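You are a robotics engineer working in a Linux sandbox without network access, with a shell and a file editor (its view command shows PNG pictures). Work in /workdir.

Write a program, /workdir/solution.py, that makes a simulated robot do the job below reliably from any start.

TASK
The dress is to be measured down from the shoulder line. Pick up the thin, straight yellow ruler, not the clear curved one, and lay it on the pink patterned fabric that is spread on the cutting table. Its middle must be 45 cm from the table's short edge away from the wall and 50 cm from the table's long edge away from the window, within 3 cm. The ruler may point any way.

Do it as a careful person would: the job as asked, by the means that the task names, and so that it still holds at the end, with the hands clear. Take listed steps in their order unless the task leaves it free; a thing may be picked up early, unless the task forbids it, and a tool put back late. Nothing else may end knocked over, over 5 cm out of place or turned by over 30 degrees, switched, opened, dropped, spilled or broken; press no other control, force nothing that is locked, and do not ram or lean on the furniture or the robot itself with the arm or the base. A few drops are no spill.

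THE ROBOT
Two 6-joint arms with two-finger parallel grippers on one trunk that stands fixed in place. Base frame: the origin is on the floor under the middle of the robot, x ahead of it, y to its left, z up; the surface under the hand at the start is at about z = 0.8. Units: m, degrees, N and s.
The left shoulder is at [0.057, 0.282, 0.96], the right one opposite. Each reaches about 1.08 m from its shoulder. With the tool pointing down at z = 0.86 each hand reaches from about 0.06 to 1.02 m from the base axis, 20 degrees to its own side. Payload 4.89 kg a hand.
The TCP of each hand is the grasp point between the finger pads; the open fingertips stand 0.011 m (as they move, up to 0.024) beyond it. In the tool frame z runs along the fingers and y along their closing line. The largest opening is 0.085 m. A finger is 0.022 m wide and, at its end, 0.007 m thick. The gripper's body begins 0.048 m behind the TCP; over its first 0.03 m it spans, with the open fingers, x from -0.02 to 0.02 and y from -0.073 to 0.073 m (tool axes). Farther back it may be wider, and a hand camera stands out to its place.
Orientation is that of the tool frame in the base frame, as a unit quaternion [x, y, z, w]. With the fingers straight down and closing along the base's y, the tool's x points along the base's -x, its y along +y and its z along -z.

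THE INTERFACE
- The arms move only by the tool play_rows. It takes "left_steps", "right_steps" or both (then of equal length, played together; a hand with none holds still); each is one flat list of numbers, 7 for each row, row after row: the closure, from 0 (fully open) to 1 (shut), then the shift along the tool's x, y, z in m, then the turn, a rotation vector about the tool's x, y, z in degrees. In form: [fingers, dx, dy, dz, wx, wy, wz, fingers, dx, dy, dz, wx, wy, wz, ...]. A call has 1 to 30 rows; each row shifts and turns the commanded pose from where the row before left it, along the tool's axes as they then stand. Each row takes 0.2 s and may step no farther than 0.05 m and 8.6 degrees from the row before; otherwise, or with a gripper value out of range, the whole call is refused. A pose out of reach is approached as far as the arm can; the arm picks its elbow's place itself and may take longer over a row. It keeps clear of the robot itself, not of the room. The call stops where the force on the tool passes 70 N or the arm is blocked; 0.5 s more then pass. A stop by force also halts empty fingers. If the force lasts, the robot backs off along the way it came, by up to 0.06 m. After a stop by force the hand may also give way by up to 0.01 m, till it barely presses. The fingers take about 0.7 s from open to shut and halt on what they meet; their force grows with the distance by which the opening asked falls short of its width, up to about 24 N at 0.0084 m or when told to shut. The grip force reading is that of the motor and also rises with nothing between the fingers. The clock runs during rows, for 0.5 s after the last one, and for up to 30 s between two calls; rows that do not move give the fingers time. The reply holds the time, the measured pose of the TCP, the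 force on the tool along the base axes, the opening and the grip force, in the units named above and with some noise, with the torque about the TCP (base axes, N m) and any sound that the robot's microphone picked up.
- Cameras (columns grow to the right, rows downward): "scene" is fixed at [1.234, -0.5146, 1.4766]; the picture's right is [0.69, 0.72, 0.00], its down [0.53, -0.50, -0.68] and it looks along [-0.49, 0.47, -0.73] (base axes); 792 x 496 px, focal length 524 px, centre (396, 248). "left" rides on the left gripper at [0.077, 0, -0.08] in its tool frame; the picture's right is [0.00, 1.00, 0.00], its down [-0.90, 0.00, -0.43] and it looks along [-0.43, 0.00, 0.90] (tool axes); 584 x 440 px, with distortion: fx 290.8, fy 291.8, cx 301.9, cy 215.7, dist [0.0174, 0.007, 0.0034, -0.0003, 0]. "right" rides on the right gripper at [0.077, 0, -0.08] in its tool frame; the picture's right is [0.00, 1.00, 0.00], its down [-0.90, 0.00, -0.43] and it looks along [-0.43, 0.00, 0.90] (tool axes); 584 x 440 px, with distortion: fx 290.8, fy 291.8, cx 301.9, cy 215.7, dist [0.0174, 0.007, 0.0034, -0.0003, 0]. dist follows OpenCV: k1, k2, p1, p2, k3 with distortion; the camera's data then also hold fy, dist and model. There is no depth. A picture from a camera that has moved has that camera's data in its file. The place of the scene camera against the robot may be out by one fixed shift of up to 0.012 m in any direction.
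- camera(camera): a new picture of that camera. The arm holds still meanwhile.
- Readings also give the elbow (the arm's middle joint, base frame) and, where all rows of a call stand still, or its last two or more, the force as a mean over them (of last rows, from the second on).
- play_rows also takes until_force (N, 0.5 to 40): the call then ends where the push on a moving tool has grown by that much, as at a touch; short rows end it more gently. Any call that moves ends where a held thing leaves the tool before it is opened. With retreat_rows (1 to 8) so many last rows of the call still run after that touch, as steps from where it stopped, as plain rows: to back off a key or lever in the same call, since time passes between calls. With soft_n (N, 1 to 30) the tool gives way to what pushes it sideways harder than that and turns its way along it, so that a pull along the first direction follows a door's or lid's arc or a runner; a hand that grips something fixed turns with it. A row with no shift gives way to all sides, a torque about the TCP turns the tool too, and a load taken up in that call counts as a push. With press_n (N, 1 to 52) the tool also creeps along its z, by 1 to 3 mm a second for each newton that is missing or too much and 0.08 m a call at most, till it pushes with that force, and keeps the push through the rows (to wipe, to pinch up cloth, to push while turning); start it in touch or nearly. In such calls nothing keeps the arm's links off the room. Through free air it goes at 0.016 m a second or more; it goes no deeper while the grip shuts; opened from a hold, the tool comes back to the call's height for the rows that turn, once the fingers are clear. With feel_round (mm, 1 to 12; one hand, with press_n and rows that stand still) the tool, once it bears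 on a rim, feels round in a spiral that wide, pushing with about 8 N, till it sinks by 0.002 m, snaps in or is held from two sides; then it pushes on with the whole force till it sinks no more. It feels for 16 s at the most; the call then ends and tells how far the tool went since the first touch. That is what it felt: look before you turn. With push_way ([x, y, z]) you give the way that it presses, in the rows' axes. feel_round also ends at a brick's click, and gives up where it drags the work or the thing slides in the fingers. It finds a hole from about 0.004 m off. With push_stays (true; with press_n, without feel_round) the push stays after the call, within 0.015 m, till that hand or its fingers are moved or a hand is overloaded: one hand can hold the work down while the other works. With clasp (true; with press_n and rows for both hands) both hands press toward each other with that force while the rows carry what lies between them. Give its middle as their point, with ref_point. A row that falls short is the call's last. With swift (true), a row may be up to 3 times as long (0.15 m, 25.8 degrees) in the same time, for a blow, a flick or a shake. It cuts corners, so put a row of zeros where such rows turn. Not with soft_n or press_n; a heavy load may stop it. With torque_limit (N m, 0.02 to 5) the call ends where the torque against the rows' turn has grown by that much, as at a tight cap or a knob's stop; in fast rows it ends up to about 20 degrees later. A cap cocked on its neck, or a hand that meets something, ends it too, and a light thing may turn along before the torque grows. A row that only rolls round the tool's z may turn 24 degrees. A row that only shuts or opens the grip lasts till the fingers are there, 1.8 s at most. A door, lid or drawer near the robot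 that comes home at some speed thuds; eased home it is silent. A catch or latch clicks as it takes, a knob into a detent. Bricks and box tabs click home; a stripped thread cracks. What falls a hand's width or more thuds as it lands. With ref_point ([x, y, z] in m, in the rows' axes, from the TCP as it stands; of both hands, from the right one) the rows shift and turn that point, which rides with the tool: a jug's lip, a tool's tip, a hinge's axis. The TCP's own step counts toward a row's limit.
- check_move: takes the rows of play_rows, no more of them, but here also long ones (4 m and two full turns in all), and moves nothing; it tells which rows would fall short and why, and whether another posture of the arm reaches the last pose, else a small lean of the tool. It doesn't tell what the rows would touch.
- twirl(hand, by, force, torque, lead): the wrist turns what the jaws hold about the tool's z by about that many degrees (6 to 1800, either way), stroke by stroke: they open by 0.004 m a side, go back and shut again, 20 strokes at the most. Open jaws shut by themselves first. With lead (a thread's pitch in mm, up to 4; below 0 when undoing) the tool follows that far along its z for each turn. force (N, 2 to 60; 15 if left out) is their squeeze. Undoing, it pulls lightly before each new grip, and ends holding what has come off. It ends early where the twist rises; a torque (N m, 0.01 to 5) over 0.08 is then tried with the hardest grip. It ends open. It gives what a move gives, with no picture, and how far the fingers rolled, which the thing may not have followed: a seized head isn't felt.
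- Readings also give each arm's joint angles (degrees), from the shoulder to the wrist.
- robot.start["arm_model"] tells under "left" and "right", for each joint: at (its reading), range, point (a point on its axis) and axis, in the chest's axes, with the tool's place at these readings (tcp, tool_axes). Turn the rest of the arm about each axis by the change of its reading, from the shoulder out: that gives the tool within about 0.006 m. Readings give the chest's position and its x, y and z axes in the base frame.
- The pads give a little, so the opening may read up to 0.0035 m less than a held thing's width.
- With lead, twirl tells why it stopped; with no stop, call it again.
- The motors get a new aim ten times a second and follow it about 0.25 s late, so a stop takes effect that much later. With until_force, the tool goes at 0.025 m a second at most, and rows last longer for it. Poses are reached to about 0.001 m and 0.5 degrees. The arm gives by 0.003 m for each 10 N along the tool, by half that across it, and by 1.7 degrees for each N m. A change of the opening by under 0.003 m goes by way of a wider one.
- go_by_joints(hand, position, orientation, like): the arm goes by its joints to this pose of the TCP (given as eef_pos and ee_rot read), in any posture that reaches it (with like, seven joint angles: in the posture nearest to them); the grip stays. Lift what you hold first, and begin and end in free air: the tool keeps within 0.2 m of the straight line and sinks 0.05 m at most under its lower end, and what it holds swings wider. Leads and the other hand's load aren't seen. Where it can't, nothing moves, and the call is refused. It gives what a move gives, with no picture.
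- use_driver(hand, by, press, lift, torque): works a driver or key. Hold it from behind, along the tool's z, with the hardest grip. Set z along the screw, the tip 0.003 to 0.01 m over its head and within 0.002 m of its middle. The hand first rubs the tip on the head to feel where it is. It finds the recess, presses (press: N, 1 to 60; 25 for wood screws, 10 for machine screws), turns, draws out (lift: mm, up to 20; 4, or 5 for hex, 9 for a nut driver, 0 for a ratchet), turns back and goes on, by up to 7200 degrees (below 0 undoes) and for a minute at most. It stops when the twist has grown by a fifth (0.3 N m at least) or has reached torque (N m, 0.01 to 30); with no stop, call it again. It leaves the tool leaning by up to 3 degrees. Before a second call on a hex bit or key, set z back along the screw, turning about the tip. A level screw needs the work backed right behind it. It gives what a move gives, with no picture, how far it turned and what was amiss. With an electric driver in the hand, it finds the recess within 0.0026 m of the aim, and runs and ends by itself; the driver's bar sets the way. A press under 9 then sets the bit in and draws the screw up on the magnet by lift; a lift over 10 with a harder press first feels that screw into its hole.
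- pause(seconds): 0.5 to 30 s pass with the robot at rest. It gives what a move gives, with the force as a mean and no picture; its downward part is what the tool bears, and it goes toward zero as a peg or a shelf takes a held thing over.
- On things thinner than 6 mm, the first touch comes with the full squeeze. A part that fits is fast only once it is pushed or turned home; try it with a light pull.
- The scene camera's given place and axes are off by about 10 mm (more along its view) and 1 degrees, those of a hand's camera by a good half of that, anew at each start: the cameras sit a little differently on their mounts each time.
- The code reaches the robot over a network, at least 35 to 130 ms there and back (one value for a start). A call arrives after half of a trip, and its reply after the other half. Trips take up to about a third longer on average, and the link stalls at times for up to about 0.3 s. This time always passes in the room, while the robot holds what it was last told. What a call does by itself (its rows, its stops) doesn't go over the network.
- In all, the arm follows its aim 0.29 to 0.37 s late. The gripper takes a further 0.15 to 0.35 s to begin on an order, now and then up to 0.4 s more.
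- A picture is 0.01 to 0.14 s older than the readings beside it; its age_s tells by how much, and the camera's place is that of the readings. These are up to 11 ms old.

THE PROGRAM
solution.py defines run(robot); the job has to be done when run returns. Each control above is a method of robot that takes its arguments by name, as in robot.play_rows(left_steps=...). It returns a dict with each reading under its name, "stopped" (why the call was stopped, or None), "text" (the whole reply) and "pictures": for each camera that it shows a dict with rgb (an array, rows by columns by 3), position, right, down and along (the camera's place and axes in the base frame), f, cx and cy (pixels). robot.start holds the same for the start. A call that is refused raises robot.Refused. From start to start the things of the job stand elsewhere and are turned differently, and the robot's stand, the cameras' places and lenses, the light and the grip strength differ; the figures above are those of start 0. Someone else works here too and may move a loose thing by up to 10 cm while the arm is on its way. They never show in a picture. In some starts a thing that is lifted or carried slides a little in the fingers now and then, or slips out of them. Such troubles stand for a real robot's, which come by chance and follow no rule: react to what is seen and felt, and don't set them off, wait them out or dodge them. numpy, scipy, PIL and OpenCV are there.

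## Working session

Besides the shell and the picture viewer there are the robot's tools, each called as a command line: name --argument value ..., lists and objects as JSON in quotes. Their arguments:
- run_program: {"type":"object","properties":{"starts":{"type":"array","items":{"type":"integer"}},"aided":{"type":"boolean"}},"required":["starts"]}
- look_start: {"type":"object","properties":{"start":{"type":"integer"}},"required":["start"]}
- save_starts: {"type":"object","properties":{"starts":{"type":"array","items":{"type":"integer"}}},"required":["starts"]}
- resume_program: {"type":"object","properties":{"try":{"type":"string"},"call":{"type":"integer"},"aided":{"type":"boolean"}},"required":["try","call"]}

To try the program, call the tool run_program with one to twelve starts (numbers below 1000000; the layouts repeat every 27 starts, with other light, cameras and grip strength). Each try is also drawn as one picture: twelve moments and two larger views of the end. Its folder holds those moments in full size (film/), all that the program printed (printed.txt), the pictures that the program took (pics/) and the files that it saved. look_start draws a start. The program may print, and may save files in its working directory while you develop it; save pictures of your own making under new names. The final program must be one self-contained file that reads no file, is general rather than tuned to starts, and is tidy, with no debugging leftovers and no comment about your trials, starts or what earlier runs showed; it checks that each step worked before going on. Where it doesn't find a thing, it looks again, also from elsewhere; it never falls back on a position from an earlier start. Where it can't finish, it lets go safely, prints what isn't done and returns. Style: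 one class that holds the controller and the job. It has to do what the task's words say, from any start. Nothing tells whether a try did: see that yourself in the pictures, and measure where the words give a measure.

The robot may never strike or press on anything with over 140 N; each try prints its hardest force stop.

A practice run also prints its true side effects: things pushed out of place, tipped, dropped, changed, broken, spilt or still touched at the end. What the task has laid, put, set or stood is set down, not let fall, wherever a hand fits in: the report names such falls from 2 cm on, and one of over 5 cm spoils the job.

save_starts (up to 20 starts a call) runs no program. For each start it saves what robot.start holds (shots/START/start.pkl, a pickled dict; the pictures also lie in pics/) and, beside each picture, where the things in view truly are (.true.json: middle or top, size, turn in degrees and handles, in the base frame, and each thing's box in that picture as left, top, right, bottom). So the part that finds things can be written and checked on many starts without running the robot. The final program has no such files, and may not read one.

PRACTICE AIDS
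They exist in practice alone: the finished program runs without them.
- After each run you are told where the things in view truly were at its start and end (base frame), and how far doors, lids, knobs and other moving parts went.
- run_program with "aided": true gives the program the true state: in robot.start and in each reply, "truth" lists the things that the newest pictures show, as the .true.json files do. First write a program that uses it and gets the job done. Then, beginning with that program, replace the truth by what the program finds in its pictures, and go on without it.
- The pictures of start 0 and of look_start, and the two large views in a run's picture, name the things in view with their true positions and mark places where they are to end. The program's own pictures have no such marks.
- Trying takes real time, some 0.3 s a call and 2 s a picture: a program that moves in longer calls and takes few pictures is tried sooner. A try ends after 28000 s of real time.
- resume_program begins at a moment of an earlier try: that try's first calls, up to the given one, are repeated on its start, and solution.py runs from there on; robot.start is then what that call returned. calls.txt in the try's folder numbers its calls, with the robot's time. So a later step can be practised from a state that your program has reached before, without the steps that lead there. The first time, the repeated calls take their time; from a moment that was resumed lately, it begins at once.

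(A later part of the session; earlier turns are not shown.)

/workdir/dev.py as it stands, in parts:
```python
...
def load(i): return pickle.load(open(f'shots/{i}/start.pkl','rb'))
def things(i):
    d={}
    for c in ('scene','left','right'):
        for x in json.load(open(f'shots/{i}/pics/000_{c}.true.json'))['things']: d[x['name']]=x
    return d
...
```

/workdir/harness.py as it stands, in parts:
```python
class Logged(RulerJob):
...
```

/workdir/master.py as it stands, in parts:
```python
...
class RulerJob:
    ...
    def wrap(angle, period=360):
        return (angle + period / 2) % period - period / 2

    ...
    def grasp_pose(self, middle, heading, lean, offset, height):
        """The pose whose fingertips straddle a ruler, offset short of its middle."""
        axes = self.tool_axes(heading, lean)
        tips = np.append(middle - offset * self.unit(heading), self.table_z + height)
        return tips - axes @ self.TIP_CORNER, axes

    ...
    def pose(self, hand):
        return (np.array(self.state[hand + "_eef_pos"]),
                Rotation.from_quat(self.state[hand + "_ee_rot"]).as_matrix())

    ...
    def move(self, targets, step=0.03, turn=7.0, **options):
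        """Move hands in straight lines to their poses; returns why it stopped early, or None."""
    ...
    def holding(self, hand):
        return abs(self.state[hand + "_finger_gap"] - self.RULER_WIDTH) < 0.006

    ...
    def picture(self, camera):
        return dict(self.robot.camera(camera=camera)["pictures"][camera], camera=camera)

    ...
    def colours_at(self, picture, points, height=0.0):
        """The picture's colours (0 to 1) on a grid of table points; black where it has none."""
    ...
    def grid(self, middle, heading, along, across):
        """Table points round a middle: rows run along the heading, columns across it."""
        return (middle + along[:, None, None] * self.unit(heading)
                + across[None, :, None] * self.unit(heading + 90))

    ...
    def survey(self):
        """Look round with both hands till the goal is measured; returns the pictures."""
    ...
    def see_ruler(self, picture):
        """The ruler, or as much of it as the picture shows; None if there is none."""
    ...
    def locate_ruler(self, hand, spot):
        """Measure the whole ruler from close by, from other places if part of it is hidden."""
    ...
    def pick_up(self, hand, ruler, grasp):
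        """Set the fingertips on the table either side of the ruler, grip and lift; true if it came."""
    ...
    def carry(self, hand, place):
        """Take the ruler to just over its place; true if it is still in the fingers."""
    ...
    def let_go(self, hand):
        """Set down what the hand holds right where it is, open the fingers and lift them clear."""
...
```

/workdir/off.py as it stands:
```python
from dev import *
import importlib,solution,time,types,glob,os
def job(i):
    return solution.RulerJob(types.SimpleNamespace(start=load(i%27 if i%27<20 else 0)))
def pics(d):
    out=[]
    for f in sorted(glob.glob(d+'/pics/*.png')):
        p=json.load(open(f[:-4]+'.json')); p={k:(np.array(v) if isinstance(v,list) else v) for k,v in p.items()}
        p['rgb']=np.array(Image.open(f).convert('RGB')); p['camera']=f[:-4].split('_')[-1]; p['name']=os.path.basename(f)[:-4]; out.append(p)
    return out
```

```bash
cd /workdir; for i in 0 1 2 3 4 5; do echo == $i; grep -E 'EDGE|GOAL|PLAN' runs/004_start$i/log.txt | tr '\n' ';'; echo; done; cut -c1-170 runs/004_start6/log.txt; echo;  cut -c1-170 runs/004_start11/log.txt; echo; cut -c1-170 runs/004_start3/log.txt
```

```text
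== 0
14.5 EDGE 1.00;14.5 EDGE 1.40;14.5 GOAL True [0.93477439 0.09735345] 0.7980050777105162;21.9 PLAN right pick 315 put 385 lean 25 off 0.030 [0.935 0.097];
== 1
15.8 EDGE 0.95;15.8 EDGE 1.40;15.8 GOAL True [0.93413386 0.02586278] 0.7980189387787257;23.3 PLAN right pick 315 put 385 lean 20 off 0.015 [0.934 0.026];
== 2
15.1 EDGE 0.95;15.1 EDGE 1.40;15.1 GOAL True [0.89904977 0.13322667] 0.7995139042279388;22.8 PLAN left pick 315 put 315 lean 25 off 0.000 [0.899 0.133];
== 3
15.4 EDGE 0.95;15.4 EDGE 1.40;15.4 GOAL True [ 0.98042355 -0.04379879] 0.7988200986808219;23.4 PLAN right pick 90 put 30 lean 20 off 0.030 [ 0.98  -0.044];
== 4
14.2 EDGE 0.95;14.2 EDGE 1.40;14.2 GOAL True [0.93360866 0.09682678] 0.7980876651273925;21.7 PLAN left pick 315 put 315 lean 25 off 0.000 [0.934 0.097];
== 5
15.3 EDGE 1.00;15.3 EDGE 1.40;15.3 GOAL True [0.96830398 0.13375602] 0.7979645038415057;23.1 PLAN left pick 315 put 315 lean 15 off 0.015 [0.968 0.134];
15.4 EDGE 0.85
15.4 EDGE 1.30
15.4 GOAL True [0.93452979 0.02623405] 0.7957697745152174
15.4 see scene [ 0.7868 -0.0087] 134.8 0.168
19.9 left 9 [0.4762, 0.4181, 1.1149] tip 1.0924 roll 0.2 F [0.8, -0.3, 0.1] gap 0.0851 0.1 elb 105.7  
23.2 right 13 [0.6811, -0.069, 1.0933] tip 1.0692 roll -0.1 F [-0.1, 0.7, 0.0] gap 0.0851 0.1 elb 71.6  
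23.2 see right [ 0.8283 -0.0733] 135.2 0.309
23.2 PLAN left pick 315 put 325 lean 15 off 0.015 [0.935 0.026]
27.1 right 14 [0.4791, -0.4203, 1.1169] tip 1.0944 roll 0.1 F [0.3, -0.2, 0.1] gap 0.0851 0.0 elb 105.0  
32.2 left 22 [0.8274, -0.063, 0.8907] tip 0.8661 roll 0.2 F [0.5, 0.0, -0.1] gap 0.0543 0.1 elb 46.0  
34.2 left 6 [0.8191, -0.066, 0.8305] tip 0.8059 roll 0.2 F [-0.3, -0.1, -0.5] gap 0.0543 0.0 elb 51.7  
34.2 see left None
36.1 left 5 [0.8189, -0.0672, 0.8903] tip 0.8657 roll 0.2 F [0.4, 0.7, 0.1] gap 0.0543 0.0 elb 48.6  
38.4 left 8 [0.7209, -0.0003, 1.0973] tip 1.0732 roll -0.4 F [-0.3, -0.6, 0.1] gap 0.0851 0.0 elb 54.6  
38.4 see left [ 0.7564 -0.1063] 133.3 0.308
38.4 PLAN left pick 313 put 323 lean 15 off 0.015 [0.935 0.026]
41.0 left 8 [0.747, -0.0972, 0.8889] tip 0.8643 roll 0.1 F [-0.7, -0.2, -0.6] gap 0.0545 0.2 elb 60.8  
42.8 left 5 [0.7484, -0.1008, 0.8295] tip 0.8049 roll 0.1 F [0.1, -0.9, -0.4] gap 0.0545 0.1 elb 62.9  
42.8 see left [ 0.7777 -0.1292] 133.4 0.256
46.1 left 25 [0.7503, -0.0982, 0.8223] tip 0.7977 roll -0.0 F [-0.1, -0.5, 0.8] gap 0.0545 0.0 elb 63.1 stopped in row 13 (left hand): the force on the tool changed by as
46.1 see left [ 0.777  -0.1287] 133.4 0.258
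48.8 left 6 [0.7507, -0.0986, 0.8253] tip 0.8007 roll 0.0 F [0.2, 0.6, 6.1] gap 0.0343 33.9 elb 62.9  
50.1 left 3 [0.7504, -0.0982, 0.8574] tip 0.8328 roll 0.0 F [-0.9, 0.1, -0.6] gap 0.0 18.3 elb 61.9  
52.9 left 6 [0.7504, -0.0983, 0.8574] tip 0.8328 roll 0.0 F [0.7, 0.0, 0.6] gap 0.0541 0.0 elb 61.9  
54.2 left 3 [0.7509, -0.099, 0.8891] tip 0.8645 roll 0.0 F [0.3, -1.2, -0.2] gap 0.0541 0.0 elb 60.2  
56.5 left 8 [0.657, -0.0267, 1.0962] tip 1.0721 roll -0.0 F [0.3, -0.7, 0.6] gap 0.085 0.1 elb 64.8  
56.5 see left [ 0.7561 -0.104 ] 133.2 0.309
56.5 PLAN left pick 313 put 323 lean 15 off 0.015 [0.935 0.026]
59.3 left 8 [0.7454, -0.0936, 0.8877] tip 0.8632 roll -0.2 F [-0.1, 0.3, 0.2] gap 0.054 0.1 elb 61.7  
61.0 left 5 [0.7487, -0.0979, 0.8326] tip 0.8080 roll -0.2 F [-0.1, 0.3, -1.0] gap 0.054 0.0 elb 63.2  
61.0 see left [ 0.7766 -0.1266] 133.3 0.256
64.4 left 28 [0.7479, -0.0972, 0.8224] tip 0.7978 roll -0.1 F [1.2, -0.7, 0.1] gap 0.054 0.1 elb 63.7 stopped in row 13 (left hand): the force on the tool changed by as m
64.4 see left [ 0.7765 -0.1266] 133.2 0.257
67.1 left 6 [0.7486, -0.0969, 0.8255] tip 0.8009 roll -0.0 F [-1.0, 0.2, 5.3] gap 0.0341 33.7 elb 63.5  
68.4 left 3 [0.7488, -0.0974, 0.8564] tip 0.8318 roll -0.0 F [0.2, -0.1, 0.4] gap 0.0341 33.3 elb 62.2  
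72.2 left 15 [0.9249, 0.0323, 0.8614] tip 0.8368 roll -0.0 F [0.9, -0.1, -0.2] gap 0.0341 33.7 elb 30.9  
73.7 left 4 [0.9283, 0.0323, 0.8302] tip 0.8056 roll -0.0 F [0.4, 0.5, -0.4] gap 0.0341 34.0 elb 31.2  
75.8 left 25 [0.9278, 0.0316, 0.8268] tip 0.8022 roll 0.1 F [-0.7, 1.3, 0.1] gap 0.0341 34.1 elb 31.5 stopped in row 7 (left hand): the force on the tool changed by as mu
77.1 left 22 [0.9275, 0.0315, 0.8268] tip 0.8022 roll 0.1 F [-0.1, -0.5, 1.0] gap 0.0341 34.0 elb 31.6 stopped in row 4 (left hand): the force on the tool changed by as m
78.6 left 22 [0.9275, 0.0315, 0.8268] tip 0.8022 roll 0.1 F [0.9, -0.1, 1.4] gap 0.0341 33.9 elb 31.6 stopped in row 5 (left hand): the force on the tool changed by as mu
80.9 left 6 [0.9263, 0.0306, 0.8264] tip 0.8018 roll 0.1 F [0.0, 0.6, 0.7] gap 0.0539 0.1 elb 31.9  
82.8 left 6 [0.9278, 0.0318, 0.8903] tip 0.8657 roll 0.1 F [-0.3, 0.6, 0.6] gap 0.0539 0.1 elb 26.7  
85.2 left 8 [0.8263, 0.0785, 1.0956] tip 1.0715 roll 0.1 F [-0.8, 0.1, 0.0] gap 0.085 0.0 elb 37.3  
85.2 see left [0.9352 0.025 ] 143.5 0.314

14.4 EDGE 0.90
14.4 EDGE 1.35
14.4 GOAL True [0.97059195 0.0611845 ] 0.7969915875198498
14.4 see scene [ 0.9931 -0.2067] 135.5 0.316
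19.0 left 9 [0.4778, 0.4199, 1.1174] tip 1.0949 roll 0.0 F [0.5, 0.8, 0.7] gap 0.0851 0.0 elb 105.3  
21.9 right 11 [0.8733, -0.2315, 1.0982] tip 1.0742 roll -0.3 F [0.2, 1.0, -0.4] gap 0.0853 0.0 elb 37.9  
21.9 see right [ 0.9986 -0.1866] 134.8 0.308
21.9 PLAN right pick 315 put 355 lean 25 off 0.075 [0.971 0.061]
24.6 right 9 [0.9465, -0.1339, 0.8914] tip 0.8664 roll 0.3 F [0.6, 0.9, -0.1] gap 0.0544 0.0 elb 28.8  
26.3 right 5 [0.9466, -0.1343, 0.8301] tip 0.8051 roll -0.2 F [0.4, 0.3, -0.7] gap 0.0544 0.1 elb 31.8  
26.3 see right [ 0.9562 -0.2068] 134.5 0.202
28.4 right 6 [0.9457, -0.1351, 0.8949] tip 0.8699 roll -0.2 F [-0.3, 0.2, -1.1] gap 0.0544 0.1 elb 28.0  
31.1 right 10 [0.8304, -0.1703, 1.0946] tip 1.0705 roll -0.2 F [0.4, -0.2, 0.2] gap 0.0852 0.1 elb 48.0  
31.1 see right [ 0.9188 -0.168 ] 134.3 0.308
31.1 PLAN right pick 314 put 384 lean 25 off 0.045 [0.971 0.061]
34.1 right 10 [0.8873, -0.1365, 0.8925] tip 0.8675 roll -0.0 F [0.2, -0.2, 0.5] gap 0.0544 0.1 elb 50.2  
36.0 right 6 [0.8874, -0.1364, 0.8327] tip 0.8077 roll -0.2 F [0.4, -0.1, -0.8] gap 0.0544 0.0 elb 53.0  
36.0 see right [ 0.9285 -0.1803] 134.4 0.282
39.3 right 26 [0.8878, -0.1368, 0.823] tip 0.7980 roll -0.1 F [-0.1, 0.2, -0.1] gap 0.0544 0.2 elb 53.4 stopped in row 13 (right hand): the force on the tool changed by a
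39.3 see right [ 0.9274 -0.1795] 134.4 0.282
41.9 right 6 [0.8883, -0.1368, 0.8258] tip 0.8008 roll 0.2 F [-0.9, -0.5, 5.9] gap 0.034 40.8 elb 53.3  
43.4 right 4 [0.8879, -0.1364, 0.8596] tip 0.8346 roll 0.1 F [0.4, 0.3, 0.0] gap 0.034 40.7 elb 52.2  
47.8 right 18 [0.9302, 0.0426, 0.8607] tip 0.8357 roll 0.1 F [-0.7, 0.1, 0.5] gap 0.034 40.7 elb 32.0  
49.3 right 4 [0.9299, 0.0431, 0.8327] tip 0.8077 roll -0.3 F [1.1, 0.3, -0.4] gap 0.034 40.7 elb 32.7  
51.7 right 26 [0.93, 0.0438, 0.8272] tip 0.8022 roll -0.3 F [0.6, 0.2, 0.3] gap 0.034 41.0 elb 32.7 stopped in row 9 (right hand): the force on the tool changed by as muc
54.0 right 6 [0.93, 0.0438, 0.8273] tip 0.8023 roll -0.3 F [-0.1, 0.2, 0.7] gap 0.0539 0.1 elb 32.7  
55.9 right 6 [0.929, 0.0428, 0.892] tip 0.8670 roll -0.3 F [-0.5, -0.1, 0.3] gap 0.0539 0.0 elb 29.9  
58.2 right 8 [0.8368, -0.0103, 1.095] tip 1.0704 roll 0.0 F [-0.9, 0.1, -0.2] gap 0.0853 0.0 elb 31.1  
58.2 see right [0.9718 0.0619] -155.8 0.310

15.4 EDGE 0.95
15.4 EDGE 1.40
15.4 GOAL True [ 0.98042355 -0.04379879] 0.7988200986808219
15.4 see scene [0.815 0.033] 89.8 0.307
20.0 right 9 [0.4808, -0.4193, 1.1186] tip 1.0960 roll 0.1 F [-0.3, 0.3, 0.3] gap 0.0853 0.1 elb 104.8  
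23.4 left 13 [0.7085, 0.0882, 1.0989] tip 1.0749 roll 0.5 F [0.1, 0.2, 0.7] gap 0.0853 0.2 elb 67.6  
23.4 see left [0.8176 0.0315] 89.9 0.310
23.4 PLAN right pick 90 put 30 lean 20 off 0.030 [ 0.98  -0.044]
27.3 left 14 [0.4792, 0.4211, 1.1165] tip 1.0940 roll -0.3 F [-0.3, 0.1, -0.3] gap 0.0853 0.0 elb 105.2  
32.1 right 20 [0.8169, 0.0008, 0.8906] tip 0.8657 roll 0.1 F [0.3, 1.2, 0.7] gap 0.0543 0.1 elb 52.2  
33.9 right 5 [0.8181, 0.0049, 0.8356] tip 0.8107 roll -0.0 F [0.1, 0.1, 0.4] gap 0.0542 0.1 elb 54.1  
33.9 see right [0.816  0.0588] 90.0 0.262
37.9 right 27 [0.8178, 0.0041, 0.8227] tip 0.7978 roll -0.0 F [0.5, 0.1, 0.7] gap 0.0547 0.2 elb 54.9 stopped in row 16 (right hand): the force on the tool changed by as 
37.9 see right [0.8162 0.0396] 90.0 0.229
41.1 right 6 [0.8172, 0.0039, 0.8255] tip 0.8006 roll -0.1 F [-1.6, 0.2, 4.9] gap 0.0342 28.4 elb 54.9  
42.7 right 4 [0.8168, 0.0049, 0.8616] tip 0.8367 roll -0.0 F [-0.4, 0.0, -0.3] gap 0.0342 28.2 elb 53.3  
46.8 right 16 [0.9561, -0.059, 0.8646] tip 0.8397 roll 0.1 F [0.4, -0.1, -0.5] gap 0.0342 27.8 elb 32.0  
48.4 right 4 [0.9574, -0.0561, 0.8325] tip 0.8076 roll 0.1 F [0.5, 0.1, -0.3] gap 0.0342 27.2 elb 32.6  
50.8 right 24 [0.9573, -0.0563, 0.8272] tip 0.8023 roll 0.1 F [0.3, 0.2, 0.5] gap 0.0342 27.4 elb 32.9 stopped in row 9 (right hand): the force on the tool changed by as 
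53.2 right 6 [0.9573, -0.0564, 0.8273] tip 0.8024 roll 0.1 F [0.5, 0.1, 1.1] gap 0.0541 0.1 elb 32.9  
55.2 right 6 [0.9579, -0.0556, 0.8932] tip 0.8683 roll 0.1 F [-0.2, -0.6, -0.1] gap 0.0541 0.1 elb 28.3  
57.8 right 9 [0.8376, -0.1017, 1.0984] tip 1.0738 roll 0.1 F [-0.3, -0.4, 0.6] gap 0.0848 0.1 elb 45.6  
57.8 see right [ 0.958  -0.0564] -149.9 0.249
59.5 right 4 [0.8682, -0.1561, 1.0586] tip 1.0340 roll -0.1 F [0.7, -0.6, -0.2] gap 0.0848 0.0 elb 45.1  
59.5 see right [ 0.9513 -0.0592] -149.9 0.238
62.1 right 8 [0.7776, -0.0476, 1.1412] tip 1.1166 roll 0.2 F [-0.5, 0.5, -0.5] gap 0.0848 0.1 elb 45.1  
62.1 see right [ 0.9846 -0.042 ] -150.0 0.310
```

View /workdir/runs/004_start3/film.png

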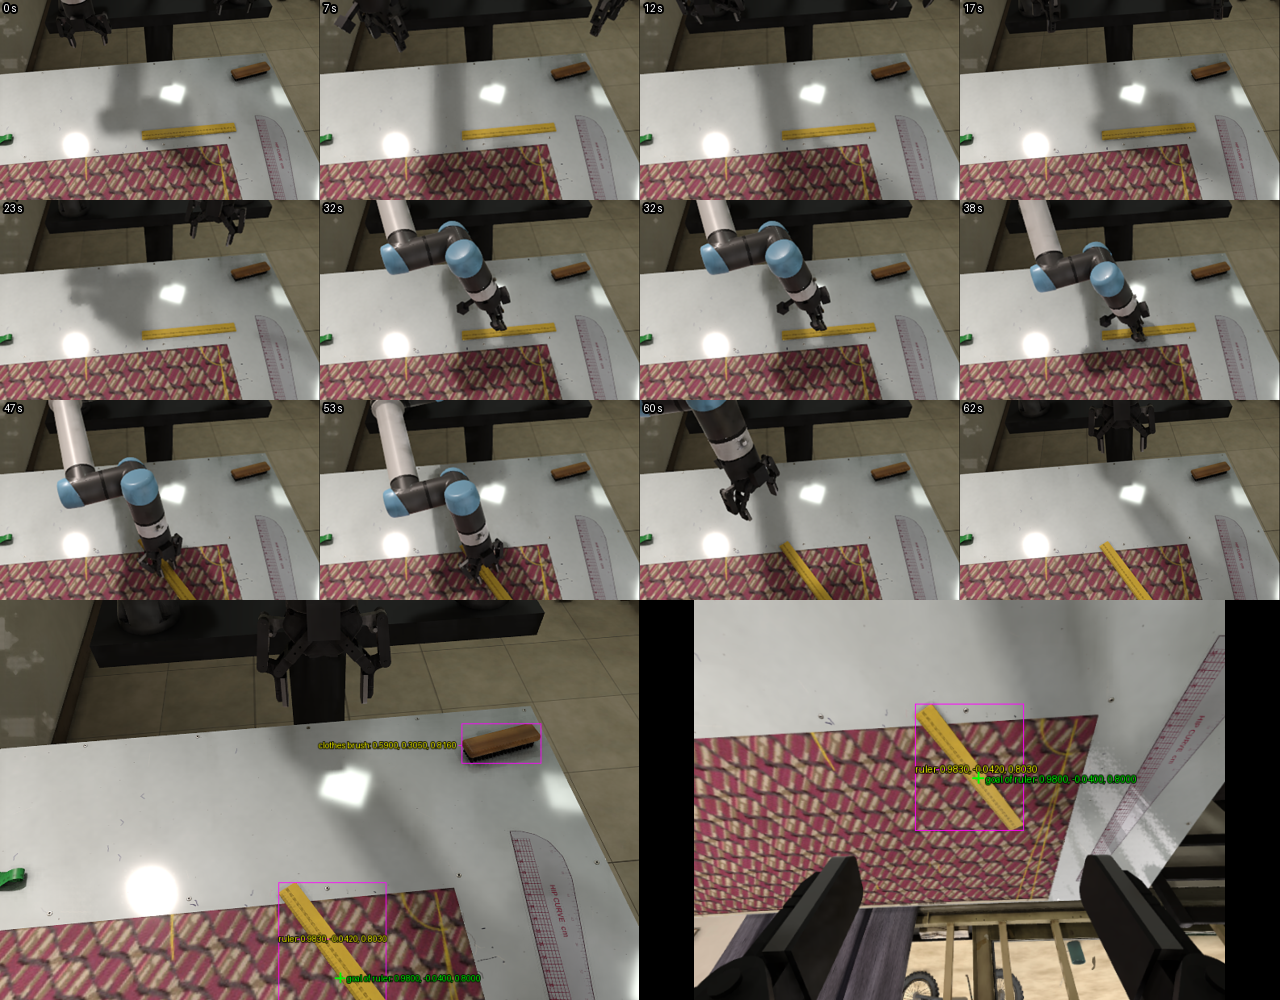

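```bash
cd /workdir; python3 - <<'E'
from off import *
ims=[]
for i,n in ((3,3),(0,1),(1,1),(2,1),(4,1),(5,1),(11,1)):
    for p in pics(f'runs/004_start{i}')[-n:]:
        im=p['rgb'][40:380,100:500].copy(); cv2.putText(im,f"{i} {p['name']}",(5,18),0,.55,(0,255,0),1); ims.append(im)
Image.fromarray(np.vstack([np.hstack(ims[k:k+3]) for k in range(0,9,3)])).save('pics/f.png')
for i in range(20):
    j=job(i); r=things(i)['ruler']; out=[]
    for c,p in load(i)['pictures'].items():
        p=dict(p,camera=c); s=j.see_ruler(p)
        if s:
            col=j.colours_at(p,j.grid(s['middle'],s['heading'],np.arange(-.5,.5,.02)*s['length']*.9,np.arange(-.012,.012,.001)),.003)
            h=cv2.cvtColor(col,cv2.COLOR_RGB2HSV).reshape(-1,3); out.append('%s L%.2f h%.0f-%.0f s%.2f-%.2f'%(c,s['length'],*np.percentile(h[:,0],[3,97]),*np.percentile(h[:,1],[3,97])))
    print(i,' | '.join(out))
E
```

```text
0 scene L0.31 h44-45 s0.68-0.82 | right L0.31 h45-46 s0.66-0.74
1 scene L0.32 h46-50 s0.60-0.77 | right L0.30 h48-190 s0.06-0.69 | left L0.14 h48-49 s0.58-0.64
2 scene L0.31 h44-45 s0.61-0.78 | right L0.20 h43-44 s0.70-0.80
3 scene L0.31 h44-47 s0.65-0.79 | right L0.24 h20-50 s0.11-0.75 | left L0.17 h41-43 s0.59-0.69
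4 scene L0.15 h49-51 s0.50-0.61 | right L0.24 h48-50 s0.55-0.70
5 scene L0.32 h40-42 s0.74-0.85 | right L0.18 h43-45 s0.63-0.73
6 scene L0.16 h46-48 s0.52-0.74 | right L0.30 h42-54 s0.15-0.77 | left L0.16 h47-49 s0.54-0.69
7 scene L0.31 h41-43 s0.67-0.84 | right L0.30 h23-42 s0.16-0.76 | left L0.25 h46-48 s0.64-0.69
8 scene L0.31 h40-42 s0.69-0.83 | right L0.24 h45-47 s0.66-0.75
9 scene L0.31 h44-46 s0.65-0.75 | right L0.22 h33-126 s0.01-0.68
10 scene L0.30 h45-47 s0.66-0.76 | right L0.29 h48-148 s0.05-0.69 | left L0.11 h46-47 s0.55-0.76
11 scene L0.32 h46-47 s0.63-0.79 | right L0.31 h43-45 s0.65-0.74
12 right L0.27 h47-54 s0.52-0.68 | left L0.23 h42-48 s0.57-0.69
13 scene L0.30 h45-46 s0.64-0.79 | right L0.30 h46-120 s0.03-0.73
14 scene L0.20 h43-46 s0.51-0.77 | right L0.21 h44-45 s0.63-0.76 | left L0.25 h44-55 s0.53-0.70
15 scene L0.32 h46-47 s0.60-0.71 | right L0.14 h44-48 s0.55-0.67
16 scene L0.31 h44-47 s0.46-0.67 | right L0.29 h45-46 s0.59-0.69 | left L0.12 h45-46 s0.62-0.67
17 scene L0.31 h44-45 s0.66-0.78 | right L0.31 h27-60 s0.08-0.64 | left L0.13 h46-47 s0.56-0.72
18 scene L0.31 h45-47 s0.69-0.87 | right L0.27 h45-46 s0.71-0.79
19 scene L0.31 h47-49 s0.59-0.78 | right L0.31 h45-47 s0.54-0.67
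```

View /workdir/pics/f.png

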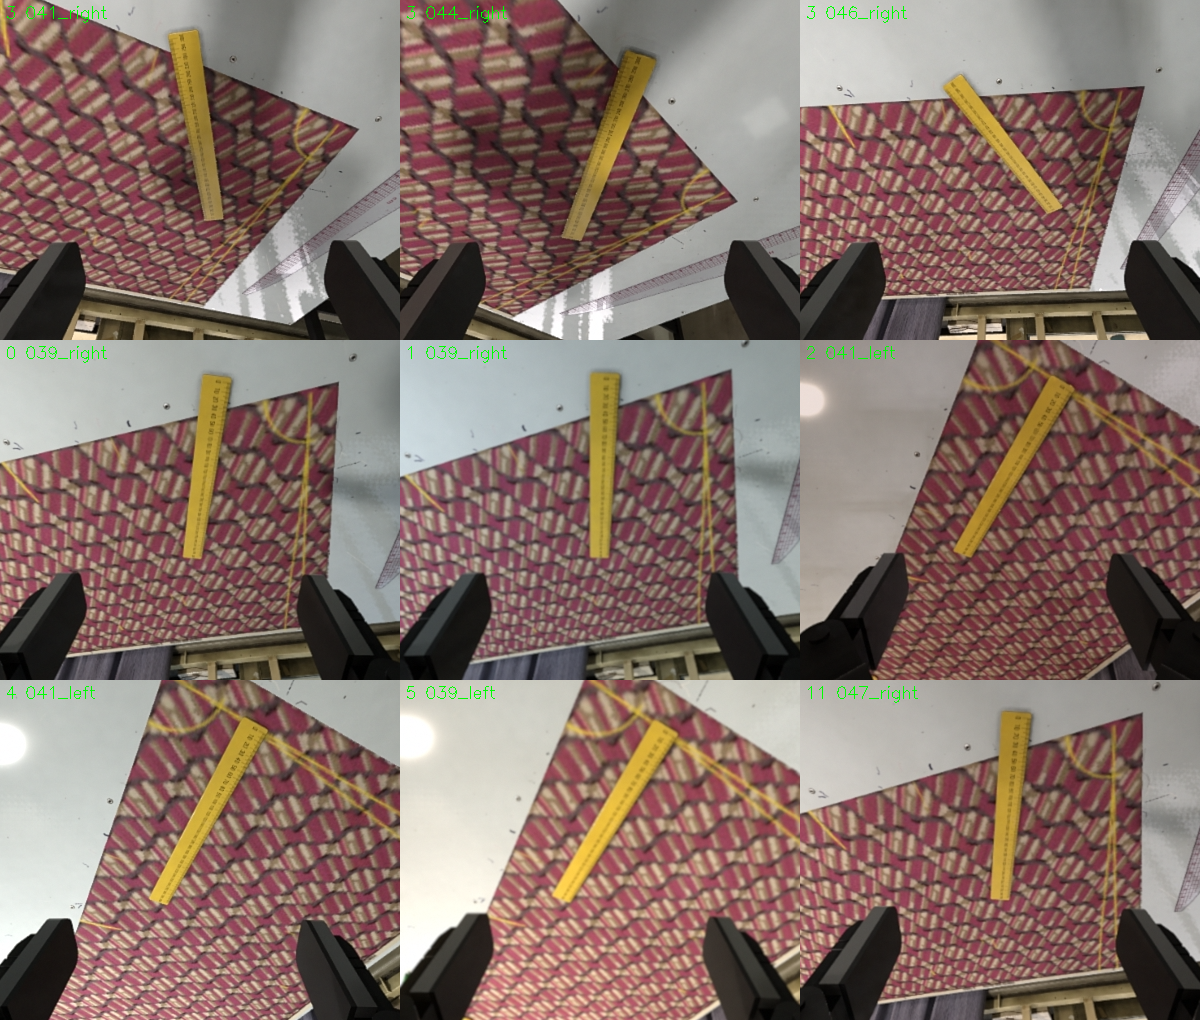

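```bash
cd /workdir; cat > exp2.py <<'E'


def run(robot):
    j = Logged(robot); j.survey(); hand = "left"
    ruler = j.locate_ruler(hand, j.see_ruler(j.picture("scene"))["middle"])
    for lean, off in ((0,0),(0,0.06),(10,0.06),(25,0.075),(30,0.03),(35,0.03),(30,0.105),(35,0.135),(40,0.06)):
        hd = j.wrap(ruler["heading"], 180); g = (ruler["middle"], hd, lean, off)
        ok = j.pick_up(hand, ruler, g)
        t = lambda: [(x["centre"], x["tilt"]) for x in robot.camera(camera="scene")["truth"] if x["name"] == "ruler"]
        out = [lean, off, ok, t()]
        if ok:
            j.move({hand: j.grasp_pose(ruler["middle"] + [0.08, 0.12], hd + 40, lean, off, 0.04)}, step=0.015, turn=4)
            j.move({hand: j.grasp_pose(*g, 0.04)}, step=0.015, turn=4)
            out += [j.holding(hand), j.state["left_finger_force"], t()]
            j.carry(hand, g)
        print(*out)
        j.let_go(hand); ruler = j.locate_ruler(hand, ruler["middle"])
E
cat master.py harness.py exp2.py > solution.py
```

```text
(no output)
```

run_program --starts '[13,19,7]' --aided true

```text
start 13: the program ran to its end; ended at 197 s after 138 calls; force stops 0; side effects: none; picture: runs/005_start13/film.png
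truly, at the start (base frame, m): ruler middle [0.776, 0.001, 0.801], turned -45.0 degrees; curved ruler middle [0.696, 0.308, 0.801], turned -52.0 degrees; clothes brush middle [0.414, 0.067, 0.816], turned -33.0 degrees
truly, at the end (base frame, m): ruler middle [0.913, 0.192, 0.803], turned 33.0 degrees; cutting table top [1.179, 0.002, 0.8], turned -45.0 degrees; curved ruler middle [0.696, 0.308, 0.801], turned -52.0 degrees
0 0 True [([0.776, 0.002, 0.835], 0)] False 29.7 [([0.81, 0.051, 0.802], 0)]
0 0.06 False [([0.809, 0.044, 0.806], 17)]
10 0.06 True [([0.799, 0.003, 0.837], 0)] True 36.1 [([0.798, 0.002, 0.832], 6)]
25 0.075 True [([0.798, 0.006, 0.828], 5)] True 36.7 [([0.796, 0.007, 0.827], 9)]
30 0.03 True [([0.798, 0.007, 0.835], 0)] False 30.1 [([0.85, 0.1, 0.803], 0)]
35 0.03 True [([0.851, 0.1, 0.835], 0)] False 29.5 [([0.913, 0.192, 0.803], 0)]
30 0.105 False [([0.913, 0.192, 0.803], 0)]
35 0.135 False [([0.913, 0.192, 0.803], 0)]
40 0.06 False [([0.913, 0.192, 0.803], 0)]

start 19: the program ran to its end; ended at 254 s after 162 calls; force stops 0; side effects: none; picture: runs/005_start19/film.png
truly, at the start (base frame, m): ruler middle [0.675, 0.028, 0.801], turned -45.0 degrees; cutting table top [1.143, 0.037, 0.8], turned -45.0 degrees; curved ruler middle [0.732, 0.415, 0.801], turned -52.0 degrees; clothes brush middle [0.378, 0.103, 0.816], turned -33.0 degrees
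truly, at the end (base frame, m): ruler middle [0.669, 0.03, 0.801], turned -40.0 degrees; clothes brush middle [0.378, 0.103, 0.816], turned -33.0 degrees; curved ruler middle [0.732, 0.415, 0.801], turned -52.0 degrees
0 0 True [([0.673, 0.028, 0.838], 0)] True 29.5 [([0.672, 0.029, 0.84], 0)]
0 0.06 True [([0.671, 0.031, 0.802], 1)] False 20.9 [([0.671, 0.031, 0.801], 0)]
10 0.06 True [([0.671, 0.031, 0.838], 0)] True 29.4 [([0.669, 0.032, 0.841], 0)]
25 0.075 True [([0.671, 0.031, 0.838], 0)] True 29.6 [([0.671, 0.031, 0.829], 9)]
30 0.03 True [([0.671, 0.029, 0.838], 0)] True 29.6 [([0.67, 0.03, 0.837], 6)]
35 0.03 False [([0.669, 0.029, 0.801], 0)]
30 0.105 True [([0.668, 0.029, 0.838], 0)] True 30.3 [([0.669, 0.028, 0.84], 0)]
35 0.135 True [([0.669, 0.027, 0.837], 0)] True 29.8 [([0.669, 0.029, 0.839], 1)]
40 0.06 False [([0.669, 0.03, 0.801], 0)]

start 7: the program ran to its end; ended at 227 s after 146 calls; force stops 0; side effects: none; picture: runs/005_start7/film.png
truly, at the start (base frame, m): ruler middle [0.757, 0.078, 0.801], turned -45.0 degrees; curved ruler middle [0.643, 0.326, 0.801], turned -52.0 degrees; clothes brush middle [0.378, 0.103, 0.816], turned -33.0 degrees
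truly, at the end (base frame, m): ruler middle [0.787, 0.107, 0.803], turned -43.0 degrees; cutting table top [1.143, 0.037, 0.8], turned -45.0 degrees; curved ruler middle [0.643, 0.326, 0.801], turned -52.0 degrees; clothes brush middle [0.378, 0.103, 0.816], turned -33.0 degrees
0 0 False [([0.757, 0.079, 0.801], 0)]
0 0.06 False [([0.766, 0.088, 0.801], 0)]
10 0.06 True [([0.769, 0.09, 0.835], 0)] True 36.4 [([0.769, 0.09, 0.838], 0)]
25 0.075 True [([0.769, 0.089, 0.839], 2)] True 37.3 [([0.769, 0.09, 0.84], 1)]
30 0.03 True [([0.77, 0.088, 0.838], 2)] True 36.8 [([0.771, 0.089, 0.839], 3)]
35 0.03 False [([0.77, 0.088, 0.802], 2)]
30 0.105 True [([0.771, 0.087, 0.838], 1)] False 26.4 [([0.787, 0.107, 0.803], 0)]
35 0.135 False [([0.787, 0.107, 0.803], 0)]
40 0.06 True [([0.787, 0.107, 0.839], 0)] True 36.5 [([0.789, 0.107, 0.839], 3)]
```

```bash
cd /workdir; for i in 13 19 7; do echo == $i; grep -E 'gap 0\.0(3|0| |2|1|4)|stopped' runs/005_start$i/log.txt | sed -e 's/(left hand): the//; s/force on the tool.*/touch/; s/left [0-9]* \[[^]]*\]//; s/elb [0-9.]*//; s/stopped in//; s/; the comm.*//' | grep -v 'gap 0.03.*touch' | cut -c1-130; done
```

```text
== 13
30.3  tip 0.7974 roll -0.1 F [0.6, 0.7, 0.5] gap 0.0543 0.1   row 13  touch
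32.7  tip 0.8009 roll -0.0 F [-2.0, 1.5, 7.5] gap 0.0336 36.6   
34.1  tip 0.8346 roll -0.0 F [0.1, 0.2, 0.1] gap 0.0336 36.2   
36.2  tip 0.8371 roll -0.1 F [0.8, 0.1, 0.1] gap 0.0 29.7   row 8  held thing left the tool
38.0  tip 0.8364 roll 0.1 F [0.0, 0.6, 0.0] gap 0.0 29.7   
39.0  tip 0.8379 roll -0.3 F [0.4, -0.1, 0.2] gap 0.0 29.7   
52.6  tip 0.7989 roll 0.3 F [0.0, 0.0, 1.1] gap 0.0544 0.3   row 13  touch
55.4  tip 0.8085 roll -0.6 F [2.3, 3.4, 17.6] gap 0.013 36.7   
56.6  tip 0.8086 roll -0.9 F [-0.1, 0.1, -0.7] gap 0.0 26.1   row 3  touch
58.5  tip 0.8045 roll -0.6 F [-1.0, -0.4, 1.4] gap 0.0 26.4   row 6  touch
59.7  tip 0.8041 roll -0.6 F [0.9, 0.1, 0.6] gap 0.0 25.9   row 3  touch
73.8  tip 0.7976 roll 0.1 F [-0.2, 0.1, 0.5] gap 0.0539 0.2   row 13  touch
76.4  tip 0.8007 roll 0.1 F [-0.6, -0.3, 5.9] gap 0.0342 36.4   
77.8  tip 0.8353 roll 0.0 F [0.5, -0.3, 0.0] gap 0.0342 36.5   
80.8  tip 0.8375 roll -0.1 F [0.0, 1.0, 0.0] gap 0.0342 36.3   
83.8  tip 0.8367 roll -0.0 F [0.3, -0.1, -0.3] gap 0.0342 36.1   
84.8  tip 0.8381 roll -0.4 F [0.0, 0.1, -1.1] gap 0.0342 36.1   
86.2  tip 0.8076 roll 0.3 F [0.2, 0.1, -0.2] gap 0.0342 36.4   
102.4  tip 0.7979 roll 0.1 F [0.6, 0.8, 0.6] gap 0.0545 0.5   row 14  touch
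105.0  tip 0.8007 roll 0.1 F [-0.5, 1.9, 6.1] gap 0.0341 37.4   
106.4  tip 0.8355 roll -0.1 F [0.0, -0.3, 0.2] gap 0.0341 36.3   
109.2  tip 0.8364 roll 0.4 F [-0.1, 0.0, -0.5] gap 0.0341 37.1   
112.0  tip 0.8379 roll -0.4 F [-0.4, -0.2, -0.1] gap 0.0336 36.7   
112.9  tip 0.8377 roll 0.2 F [-0.8, 0.1, 1.1] gap 0.0336 36.7   
114.4  tip 0.8063 roll 0.0 F [1.0, -0.3, 0.5] gap 0.0336 37.0   
130.1  tip 0.7980 roll -0.0 F [-0.1, -0.2, 1.4] gap 0.0542 0.2   row 11  touch
133.0  tip 0.8005 roll 0.0 F [-0.4, 0.9, 5.6] gap 0.0342 36.9   
134.4  tip 0.8339 roll 0.0 F [-1.1, -0.3, 0.2] gap 0.0342 36.6   
137.2  tip 0.8377 roll 0.0 F [-0.2, 0.1, -0.6] gap 0.0342 36.6   
138.9  tip 0.8370 roll 0.2 F [0.3, 0.0, 0.5] gap 0.0003 30.1   row 6  held thing left the tool
140.8  tip 0.8377 roll 0.3 F [0.4, 0.2, -0.4] gap 0.0003 29.9   
154.2  tip 0.7991 roll 0.3 F [-0.1, -0.6, 0.5] gap 0.0544 0.3   row 13  touch
157.0  tip 0.8014 roll 0.2 F [0.3, -0.1, 5.3] gap 0.0338 36.6   
158.5  tip 0.8340 roll 0.0 F [0.4, -0.5, -1.2] gap 0.0338 36.6   
161.7  tip 0.8379 roll -0.0 F [1.2, -0.1, 0.1] gap 0.0 30.1   row 10  held thing left the tool
164.3  tip 0.8377 roll -0.2 F [0.2, 1.3, 0.9] gap 0.0 29.5   
165.3  tip 0.8378 roll 0.3 F [0.0, 0.0, 0.5] gap 0.0 29.4   
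== 19
31.7  tip 0.7976 roll 0.0 F [-1.3, 0.2, 0.5] gap 0.0548 0.8   row 15  touch
34.4  tip 0.8008 roll -0.0 F [-0.7, 0.1, 5.1] gap 0.0341 29.6   
35.9  tip 0.8369 roll 0.0 F [0.6, -0.3, -0.1] gap 0.0341 30.0   
38.9  tip 0.8403 roll -0.1 F [0.1, 0.6, -0.1] gap 0.0341 29.8   
41.8  tip 0.8392 roll 0.3 F [0.3, -0.6, 0.2] gap 0.0341 29.5   
42.8  tip 0.8401 roll -0.3 F [-0.1, -0.4, -0.7] gap 0.0341 29.7   
44.3  tip 0.8110 roll -0.1 F [-0.5, 0.5, -0.9] gap 0.0341 29.6   
62.2  tip 0.7977 roll -0.0 F [0.8, 0.5, 0.0] gap 0.0541 0.4   row 15  touch
65.5  tip 0.8007 roll 0.0 F [-0.2, -0.3, 7.1] gap 0.0345 30.1   
67.0  tip 0.8374 roll 0.0 F [0.3, 0.3, 0.7] gap 0.0331 1.5   
68.2  tip 0.8377 roll 0.1 F [-0.6, 1.0, 0.1] gap 0.0 20.4   row 3  held thing left the tool
69.1  tip 0.8398 roll 0.1 F [-0.1, -0.1, -1.3] gap 0.0 20.9   
70.1  tip 0.8398 roll 0.0 F [-0.2, 0.3, -0.3] gap 0.0 20.6   
84.3  tip 0.7977 roll 0.1 F [-0.5, 0.3, 0.6] gap 0.0542 0.1   row 16  touch
87.0  tip 0.8007 roll 0.0 F [-0.6, -0.2, 7.1] gap 0.0341 29.4   
88.5  tip 0.8372 roll -0.0 F [0.0, -0.4, -0.3] gap 0.0341 29.6   
91.5  tip 0.8397 roll -0.1 F [0.9, 0.7, -1.6] gap 0.0341 29.8   
94.4  tip 0.8397 roll 0.1 F [0.4, -0.3, -0.4] gap 0.0341 29.4   
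95.4  tip 0.8399 roll 0.2 F [0.1, 0.3, -0.2] gap 0.0341 29.3   
96.9  tip 0.8104 roll -0.1 F [-0.3, -0.2, 0.4] gap 0.0341 29.2   
114.6  tip 0.7978 roll 0.0 F [0.7, 0.3, 0.3] gap 0.0539 0.7   row 16  touch
117.4  tip 0.8007 roll -0.0 F [-0.5, 0.8, 6.6] gap 0.0339 30.0   
118.9  tip 0.8372 roll -0.0 F [0.0, -0.4, -0.9] gap 0.0339 29.8   
121.9  tip 0.8396 roll 0.1 F [-0.5, -0.5, 0.2] gap 0.0339 29.8   
124.8  tip 0.8401 roll -0.1 F [-0.2, 0.0, -0.5] gap 0.0339 29.6   
125.9  tip 0.8398 roll -0.1 F [0.5, 0.1, -0.6] gap 0.0339 29.6   
127.4  tip 0.8099 roll 0.1 F [-0.3, 0.3, 0.3] gap 0.0339 29.7   
145.0  tip 0.7979 roll -0.0 F [-0.5, 0.5, 0.0] gap 0.0539 0.4   row 16  touch
147.7  tip 0.8006 roll -0.1 F [-0.9, 0.3, 7.5] gap 0.0338 30.0   
149.2  tip 0.8371 roll -0.2 F [-0.8, -0.4, 0.8] gap 0.0338 29.0   
152.2  tip 0.8409 roll 0.2 F [1.1, -0.5, -0.6] gap 0.0338 29.2   
155.1  tip 0.8399 roll -0.2 F [0.0, -0.1, -0.5] gap 0.0338 29.6   
156.1  tip 0.8399 roll 0.1 F [-0.7, 1.1, 0.3] gap 0.0338 29.4   
157.9  tip 0.8104 roll 0.1 F [0.7, -0.3, 0.5] gap 0.0338 29.5   
175.6  tip 0.7982 roll -0.1 F [0.7, -0.4, 1.9] gap 0.054 0.4   row 15  touch
178.3  tip 0.8007 roll 0.2 F [-1.5, -1.4, 4.4] gap 0.0341 29.6   
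179.8  tip 0.8372 roll 0.2 F [0.2, -0.9, -0.8] gap 0.0 24.0   
193.9  tip 0.7979 roll -0.1 F [-1.1, 0.0, 0.0] gap 0.0544 0.2   row 14  touch
196.6  tip 0.8006 roll -0.0 F [-0.8, 0.4, 6.9] gap 0.0341 29.4   
198.1  tip 0.8371 roll -0.0 F [-0.1, 0.2, -0.9] gap 0.0341 29.3   
201.1  tip 0.8402 roll 0.2 F [-0.9, -0.3, -0.4] gap 0.0341 29.7   
203.8  tip 0.8396 roll -0.4 F [0.7, 0.0, -0.5] gap 0.0341 30.3   
204.8  tip 0.8398 roll -0.0 F [-1.0, 0.3, -0.3] gap 0.0341 30.2   
206.3  tip 0.8105 roll -0.0 F [-0.5, -0.5, -0.5] gap 0.0341 29.7   
223.8  tip 0.7983 roll -0.1 F [0.3, -0.3, -0.4] gap 0.0539 0.9   row 14  touch
226.2  tip 0.8008 roll 0.1 F [-0.9, 2.1, 7.5] gap 0.0341 29.7   
227.7  tip 0.8370 roll 0.0 F [0.4, 0.2, -0.7] gap 0.0341 29.9   
230.8  tip 0.8401 roll -0.3 F [0.0, 0.6, -1.0] gap 0.0341 29.8   
233.5  tip 0.8404 roll 0.0 F [0.3, 0.0, 0.1] gap 0.0341 29.8   
234.5  tip 0.8403 roll 0.0 F [-0.2, -0.2, 0.5] gap 0.0341 29.9   
236.0  tip 0.8096 roll 0.1 F [-0.4, -0.3, -0.9] gap 0.0341 29.8   
== 7
32.2  tip 0.7985 roll 0.2 F [-0.7, 0.4, 0.8] gap 0.0543 0.3   row 15  touch
34.9  tip 0.8008 roll 0.1 F [0.5, -0.3, 2.9] gap 0.0341 36.7   
36.5  tip 0.8369 roll 0.1 F [0.6, -0.8, -0.3] gap 0.0 28.4   
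50.7  tip 0.7987 roll 0.0 F [0.1, 0.2, 0.7] gap 0.0543 0.1   row 12  touch
54.0  tip 0.8039 roll 0.4 F [-1.6, -0.1, 11.6] gap 0.0 27.1   
69.2  tip 0.7989 roll 0.0 F [0.3, 0.4, 0.6] gap 0.0541 0.4   row 12  touch
71.9  tip 0.8014 roll 0.3 F [-0.6, 1.3, 5.2] gap 0.0342 36.6   
73.5  tip 0.8354 roll 0.3 F [-0.9, -0.7, -0.2] gap 0.0342 36.9   
76.5  tip 0.8389 roll -0.3 F [-0.2, 0.3, -0.6] gap 0.0342 36.7   
79.3  tip 0.8383 roll 0.2 F [-0.2, 0.1, -0.2] gap 0.0342 36.4   
80.4  tip 0.8393 roll 0.2 F [0.3, -0.2, -0.5] gap 0.0342 36.3   
82.0  tip 0.8100 roll -0.3 F [0.2, -0.3, -0.3] gap 0.0342 37.2   
99.1  tip 0.7987 roll 0.0 F [0.0, -0.6, 1.3] gap 0.0543 0.7   row 13  touch
101.8  tip 0.8008 roll 0.2 F [-1.2, 0.5, 4.0] gap 0.0341 36.9   
103.4  tip 0.8378 roll 0.1 F [0.6, 0.3, -0.1] gap 0.0341 36.9   
106.4  tip 0.8383 roll -0.0 F [0.4, 0.4, -0.6] gap 0.0341 37.0   
109.2  tip 0.8386 roll -0.4 F [-0.7, -0.6, 0.3] gap 0.0341 37.3   
110.3  tip 0.8388 roll 0.3 F [0.2, -1.0, -0.7] gap 0.0341 36.5   
111.8  tip 0.8098 roll 0.2 F [0.9, 0.3, -0.9] gap 0.0341 36.8   
129.9  tip 0.7978 roll 0.0 F [-0.2, -1.5, 0.3] gap 0.0543 0.2   row 15  touch
133.1  tip 0.8008 roll 0.0 F [-1.9, -0.9, 4.9] gap 0.0339 36.6   
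134.6  tip 0.8361 roll 0.1 F [-0.9, 0.4, 0.4] gap 0.0339 36.6   
137.5  tip 0.8386 roll -0.2 F [0.6, 0.2, -1.1] gap 0.0339 36.9   
140.3  tip 0.8394 roll -0.0 F [-0.2, -0.7, -0.5] gap 0.0339 36.8   
141.4  tip 0.8393 roll -0.1 F [-0.1, -0.5, -0.3] gap 0.0339 36.5   
143.1  tip 0.8082 roll 0.0 F [-0.2, 1.6, -0.6] gap 0.0339 37.0   
169.2  tip 0.7991 roll 0.3 F [0.2, -0.3, 1.9] gap 0.0544 0.2   row 11  touch
171.9  tip 0.8017 roll 0.2 F [1.0, -1.0, 4.9] gap 0.0341 37.2   
173.4  tip 0.8372 roll -0.2 F [-0.4, 0.6, -0.4] gap 0.0341 37.3   
175.7  tip 0.8381 roll -0.0 F [0.9, -1.2, -1.3] gap 0.0 26.3   row 8  held thing left the tool
177.8  tip 0.8386 roll 0.2 F [-0.3, 0.4, 0.7] gap 0.0 26.4   
178.9  tip 0.8388 roll -0.1 F [-0.6, 0.2, -0.6] gap 0.0 26.1   
193.1  tip 0.7980 roll 0.0 F [0.0, -0.5, 0.2] gap 0.0545 0.2   row 12  touch
205.1  tip 0.7992 roll 0.0 F [-0.3, -0.4, 1.6] gap 0.0544 0.0   row 12  touch
207.7  tip 0.8011 roll -0.1 F [0.5, 0.6, 4.7] gap 0.0342 36.3   
209.2  tip 0.8375 roll -0.2 F [-0.6, -0.2, 0.8] gap 0.0342 35.9   
212.1  tip 0.8398 roll 0.3 F [-0.4, -0.1, -0.5] gap 0.0342 36.0   
214.9  tip 0.8403 roll -0.0 F [0.0, -0.7, -1.1] gap 0.0342 36.5   
215.9  tip 0.8390 roll 0.1 F [0.0, -1.1, -0.7] gap 0.0342 36.7   
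217.5  tip 0.8080 roll 0.1 F [0.4, -0.1, 0.3] gap 0.0342 36.4   
```

```bash
cd /workdir; cat > exp3.py <<'E'


class T(Logged):
    squeeze = 0.0
    def set_gap(self, hand, gap):
        super().set_gap(hand, gap if gap > 0 else self.squeeze)

def run(robot):
    j = T(robot); j.survey(); hand = "left"
    ruler = j.locate_ruler(hand, j.see_ruler(j.picture("scene"))["middle"])
    home = j.goal + [-0.17, -0.14]
    def rel():
        x = [x for x in j.state["truth"] if x["name"] == "ruler"][0]; p, R = j.pose(hand); tip = p + R @ j.TIP_CORNER
        d = np.array(x["centre"]) - tip; y = R[:, 1]; e = np.array([y[1], -y[0], 0])
        return "%.0f,%.0f,t%d" % (d @ e * 1000, d[2] * 1000, x["tilt"])
    for lean, sq in ((15,0),(15,0.0305),(0,0),(0,0.0305))*2:
        j.squeeze = sq; off = 0.0
        hd = j.wrap(ruler["heading"], 180); g = (ruler["middle"], hd, lean, off)
        ok = j.pick_up(hand, ruler, g)
        out = [lean, sq, ok, j.state["left_finger_force"], j.state["left_finger_gap"], rel()]
        if ok:
            for k in (1, 2, 3, 2, 1, 0):
                j.move({hand: j.grasp_pose(home + k * np.array([0.03, -0.03]), -45 + 8 * k, lean, off, 0.04)}, step=0.015, turn=4)
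                out.append(rel())
                if not j.holding(hand): out.append("LOST"); break
            else: out.append(j.carry(hand, (home, -45, lean, off)))
        print(*out)
        j.let_go(hand); ruler = j.locate_ruler(hand, j.pose(hand)[0][:2])
E
cat master.py harness.py exp3.py > solution.py
```

```text
(no output)
```

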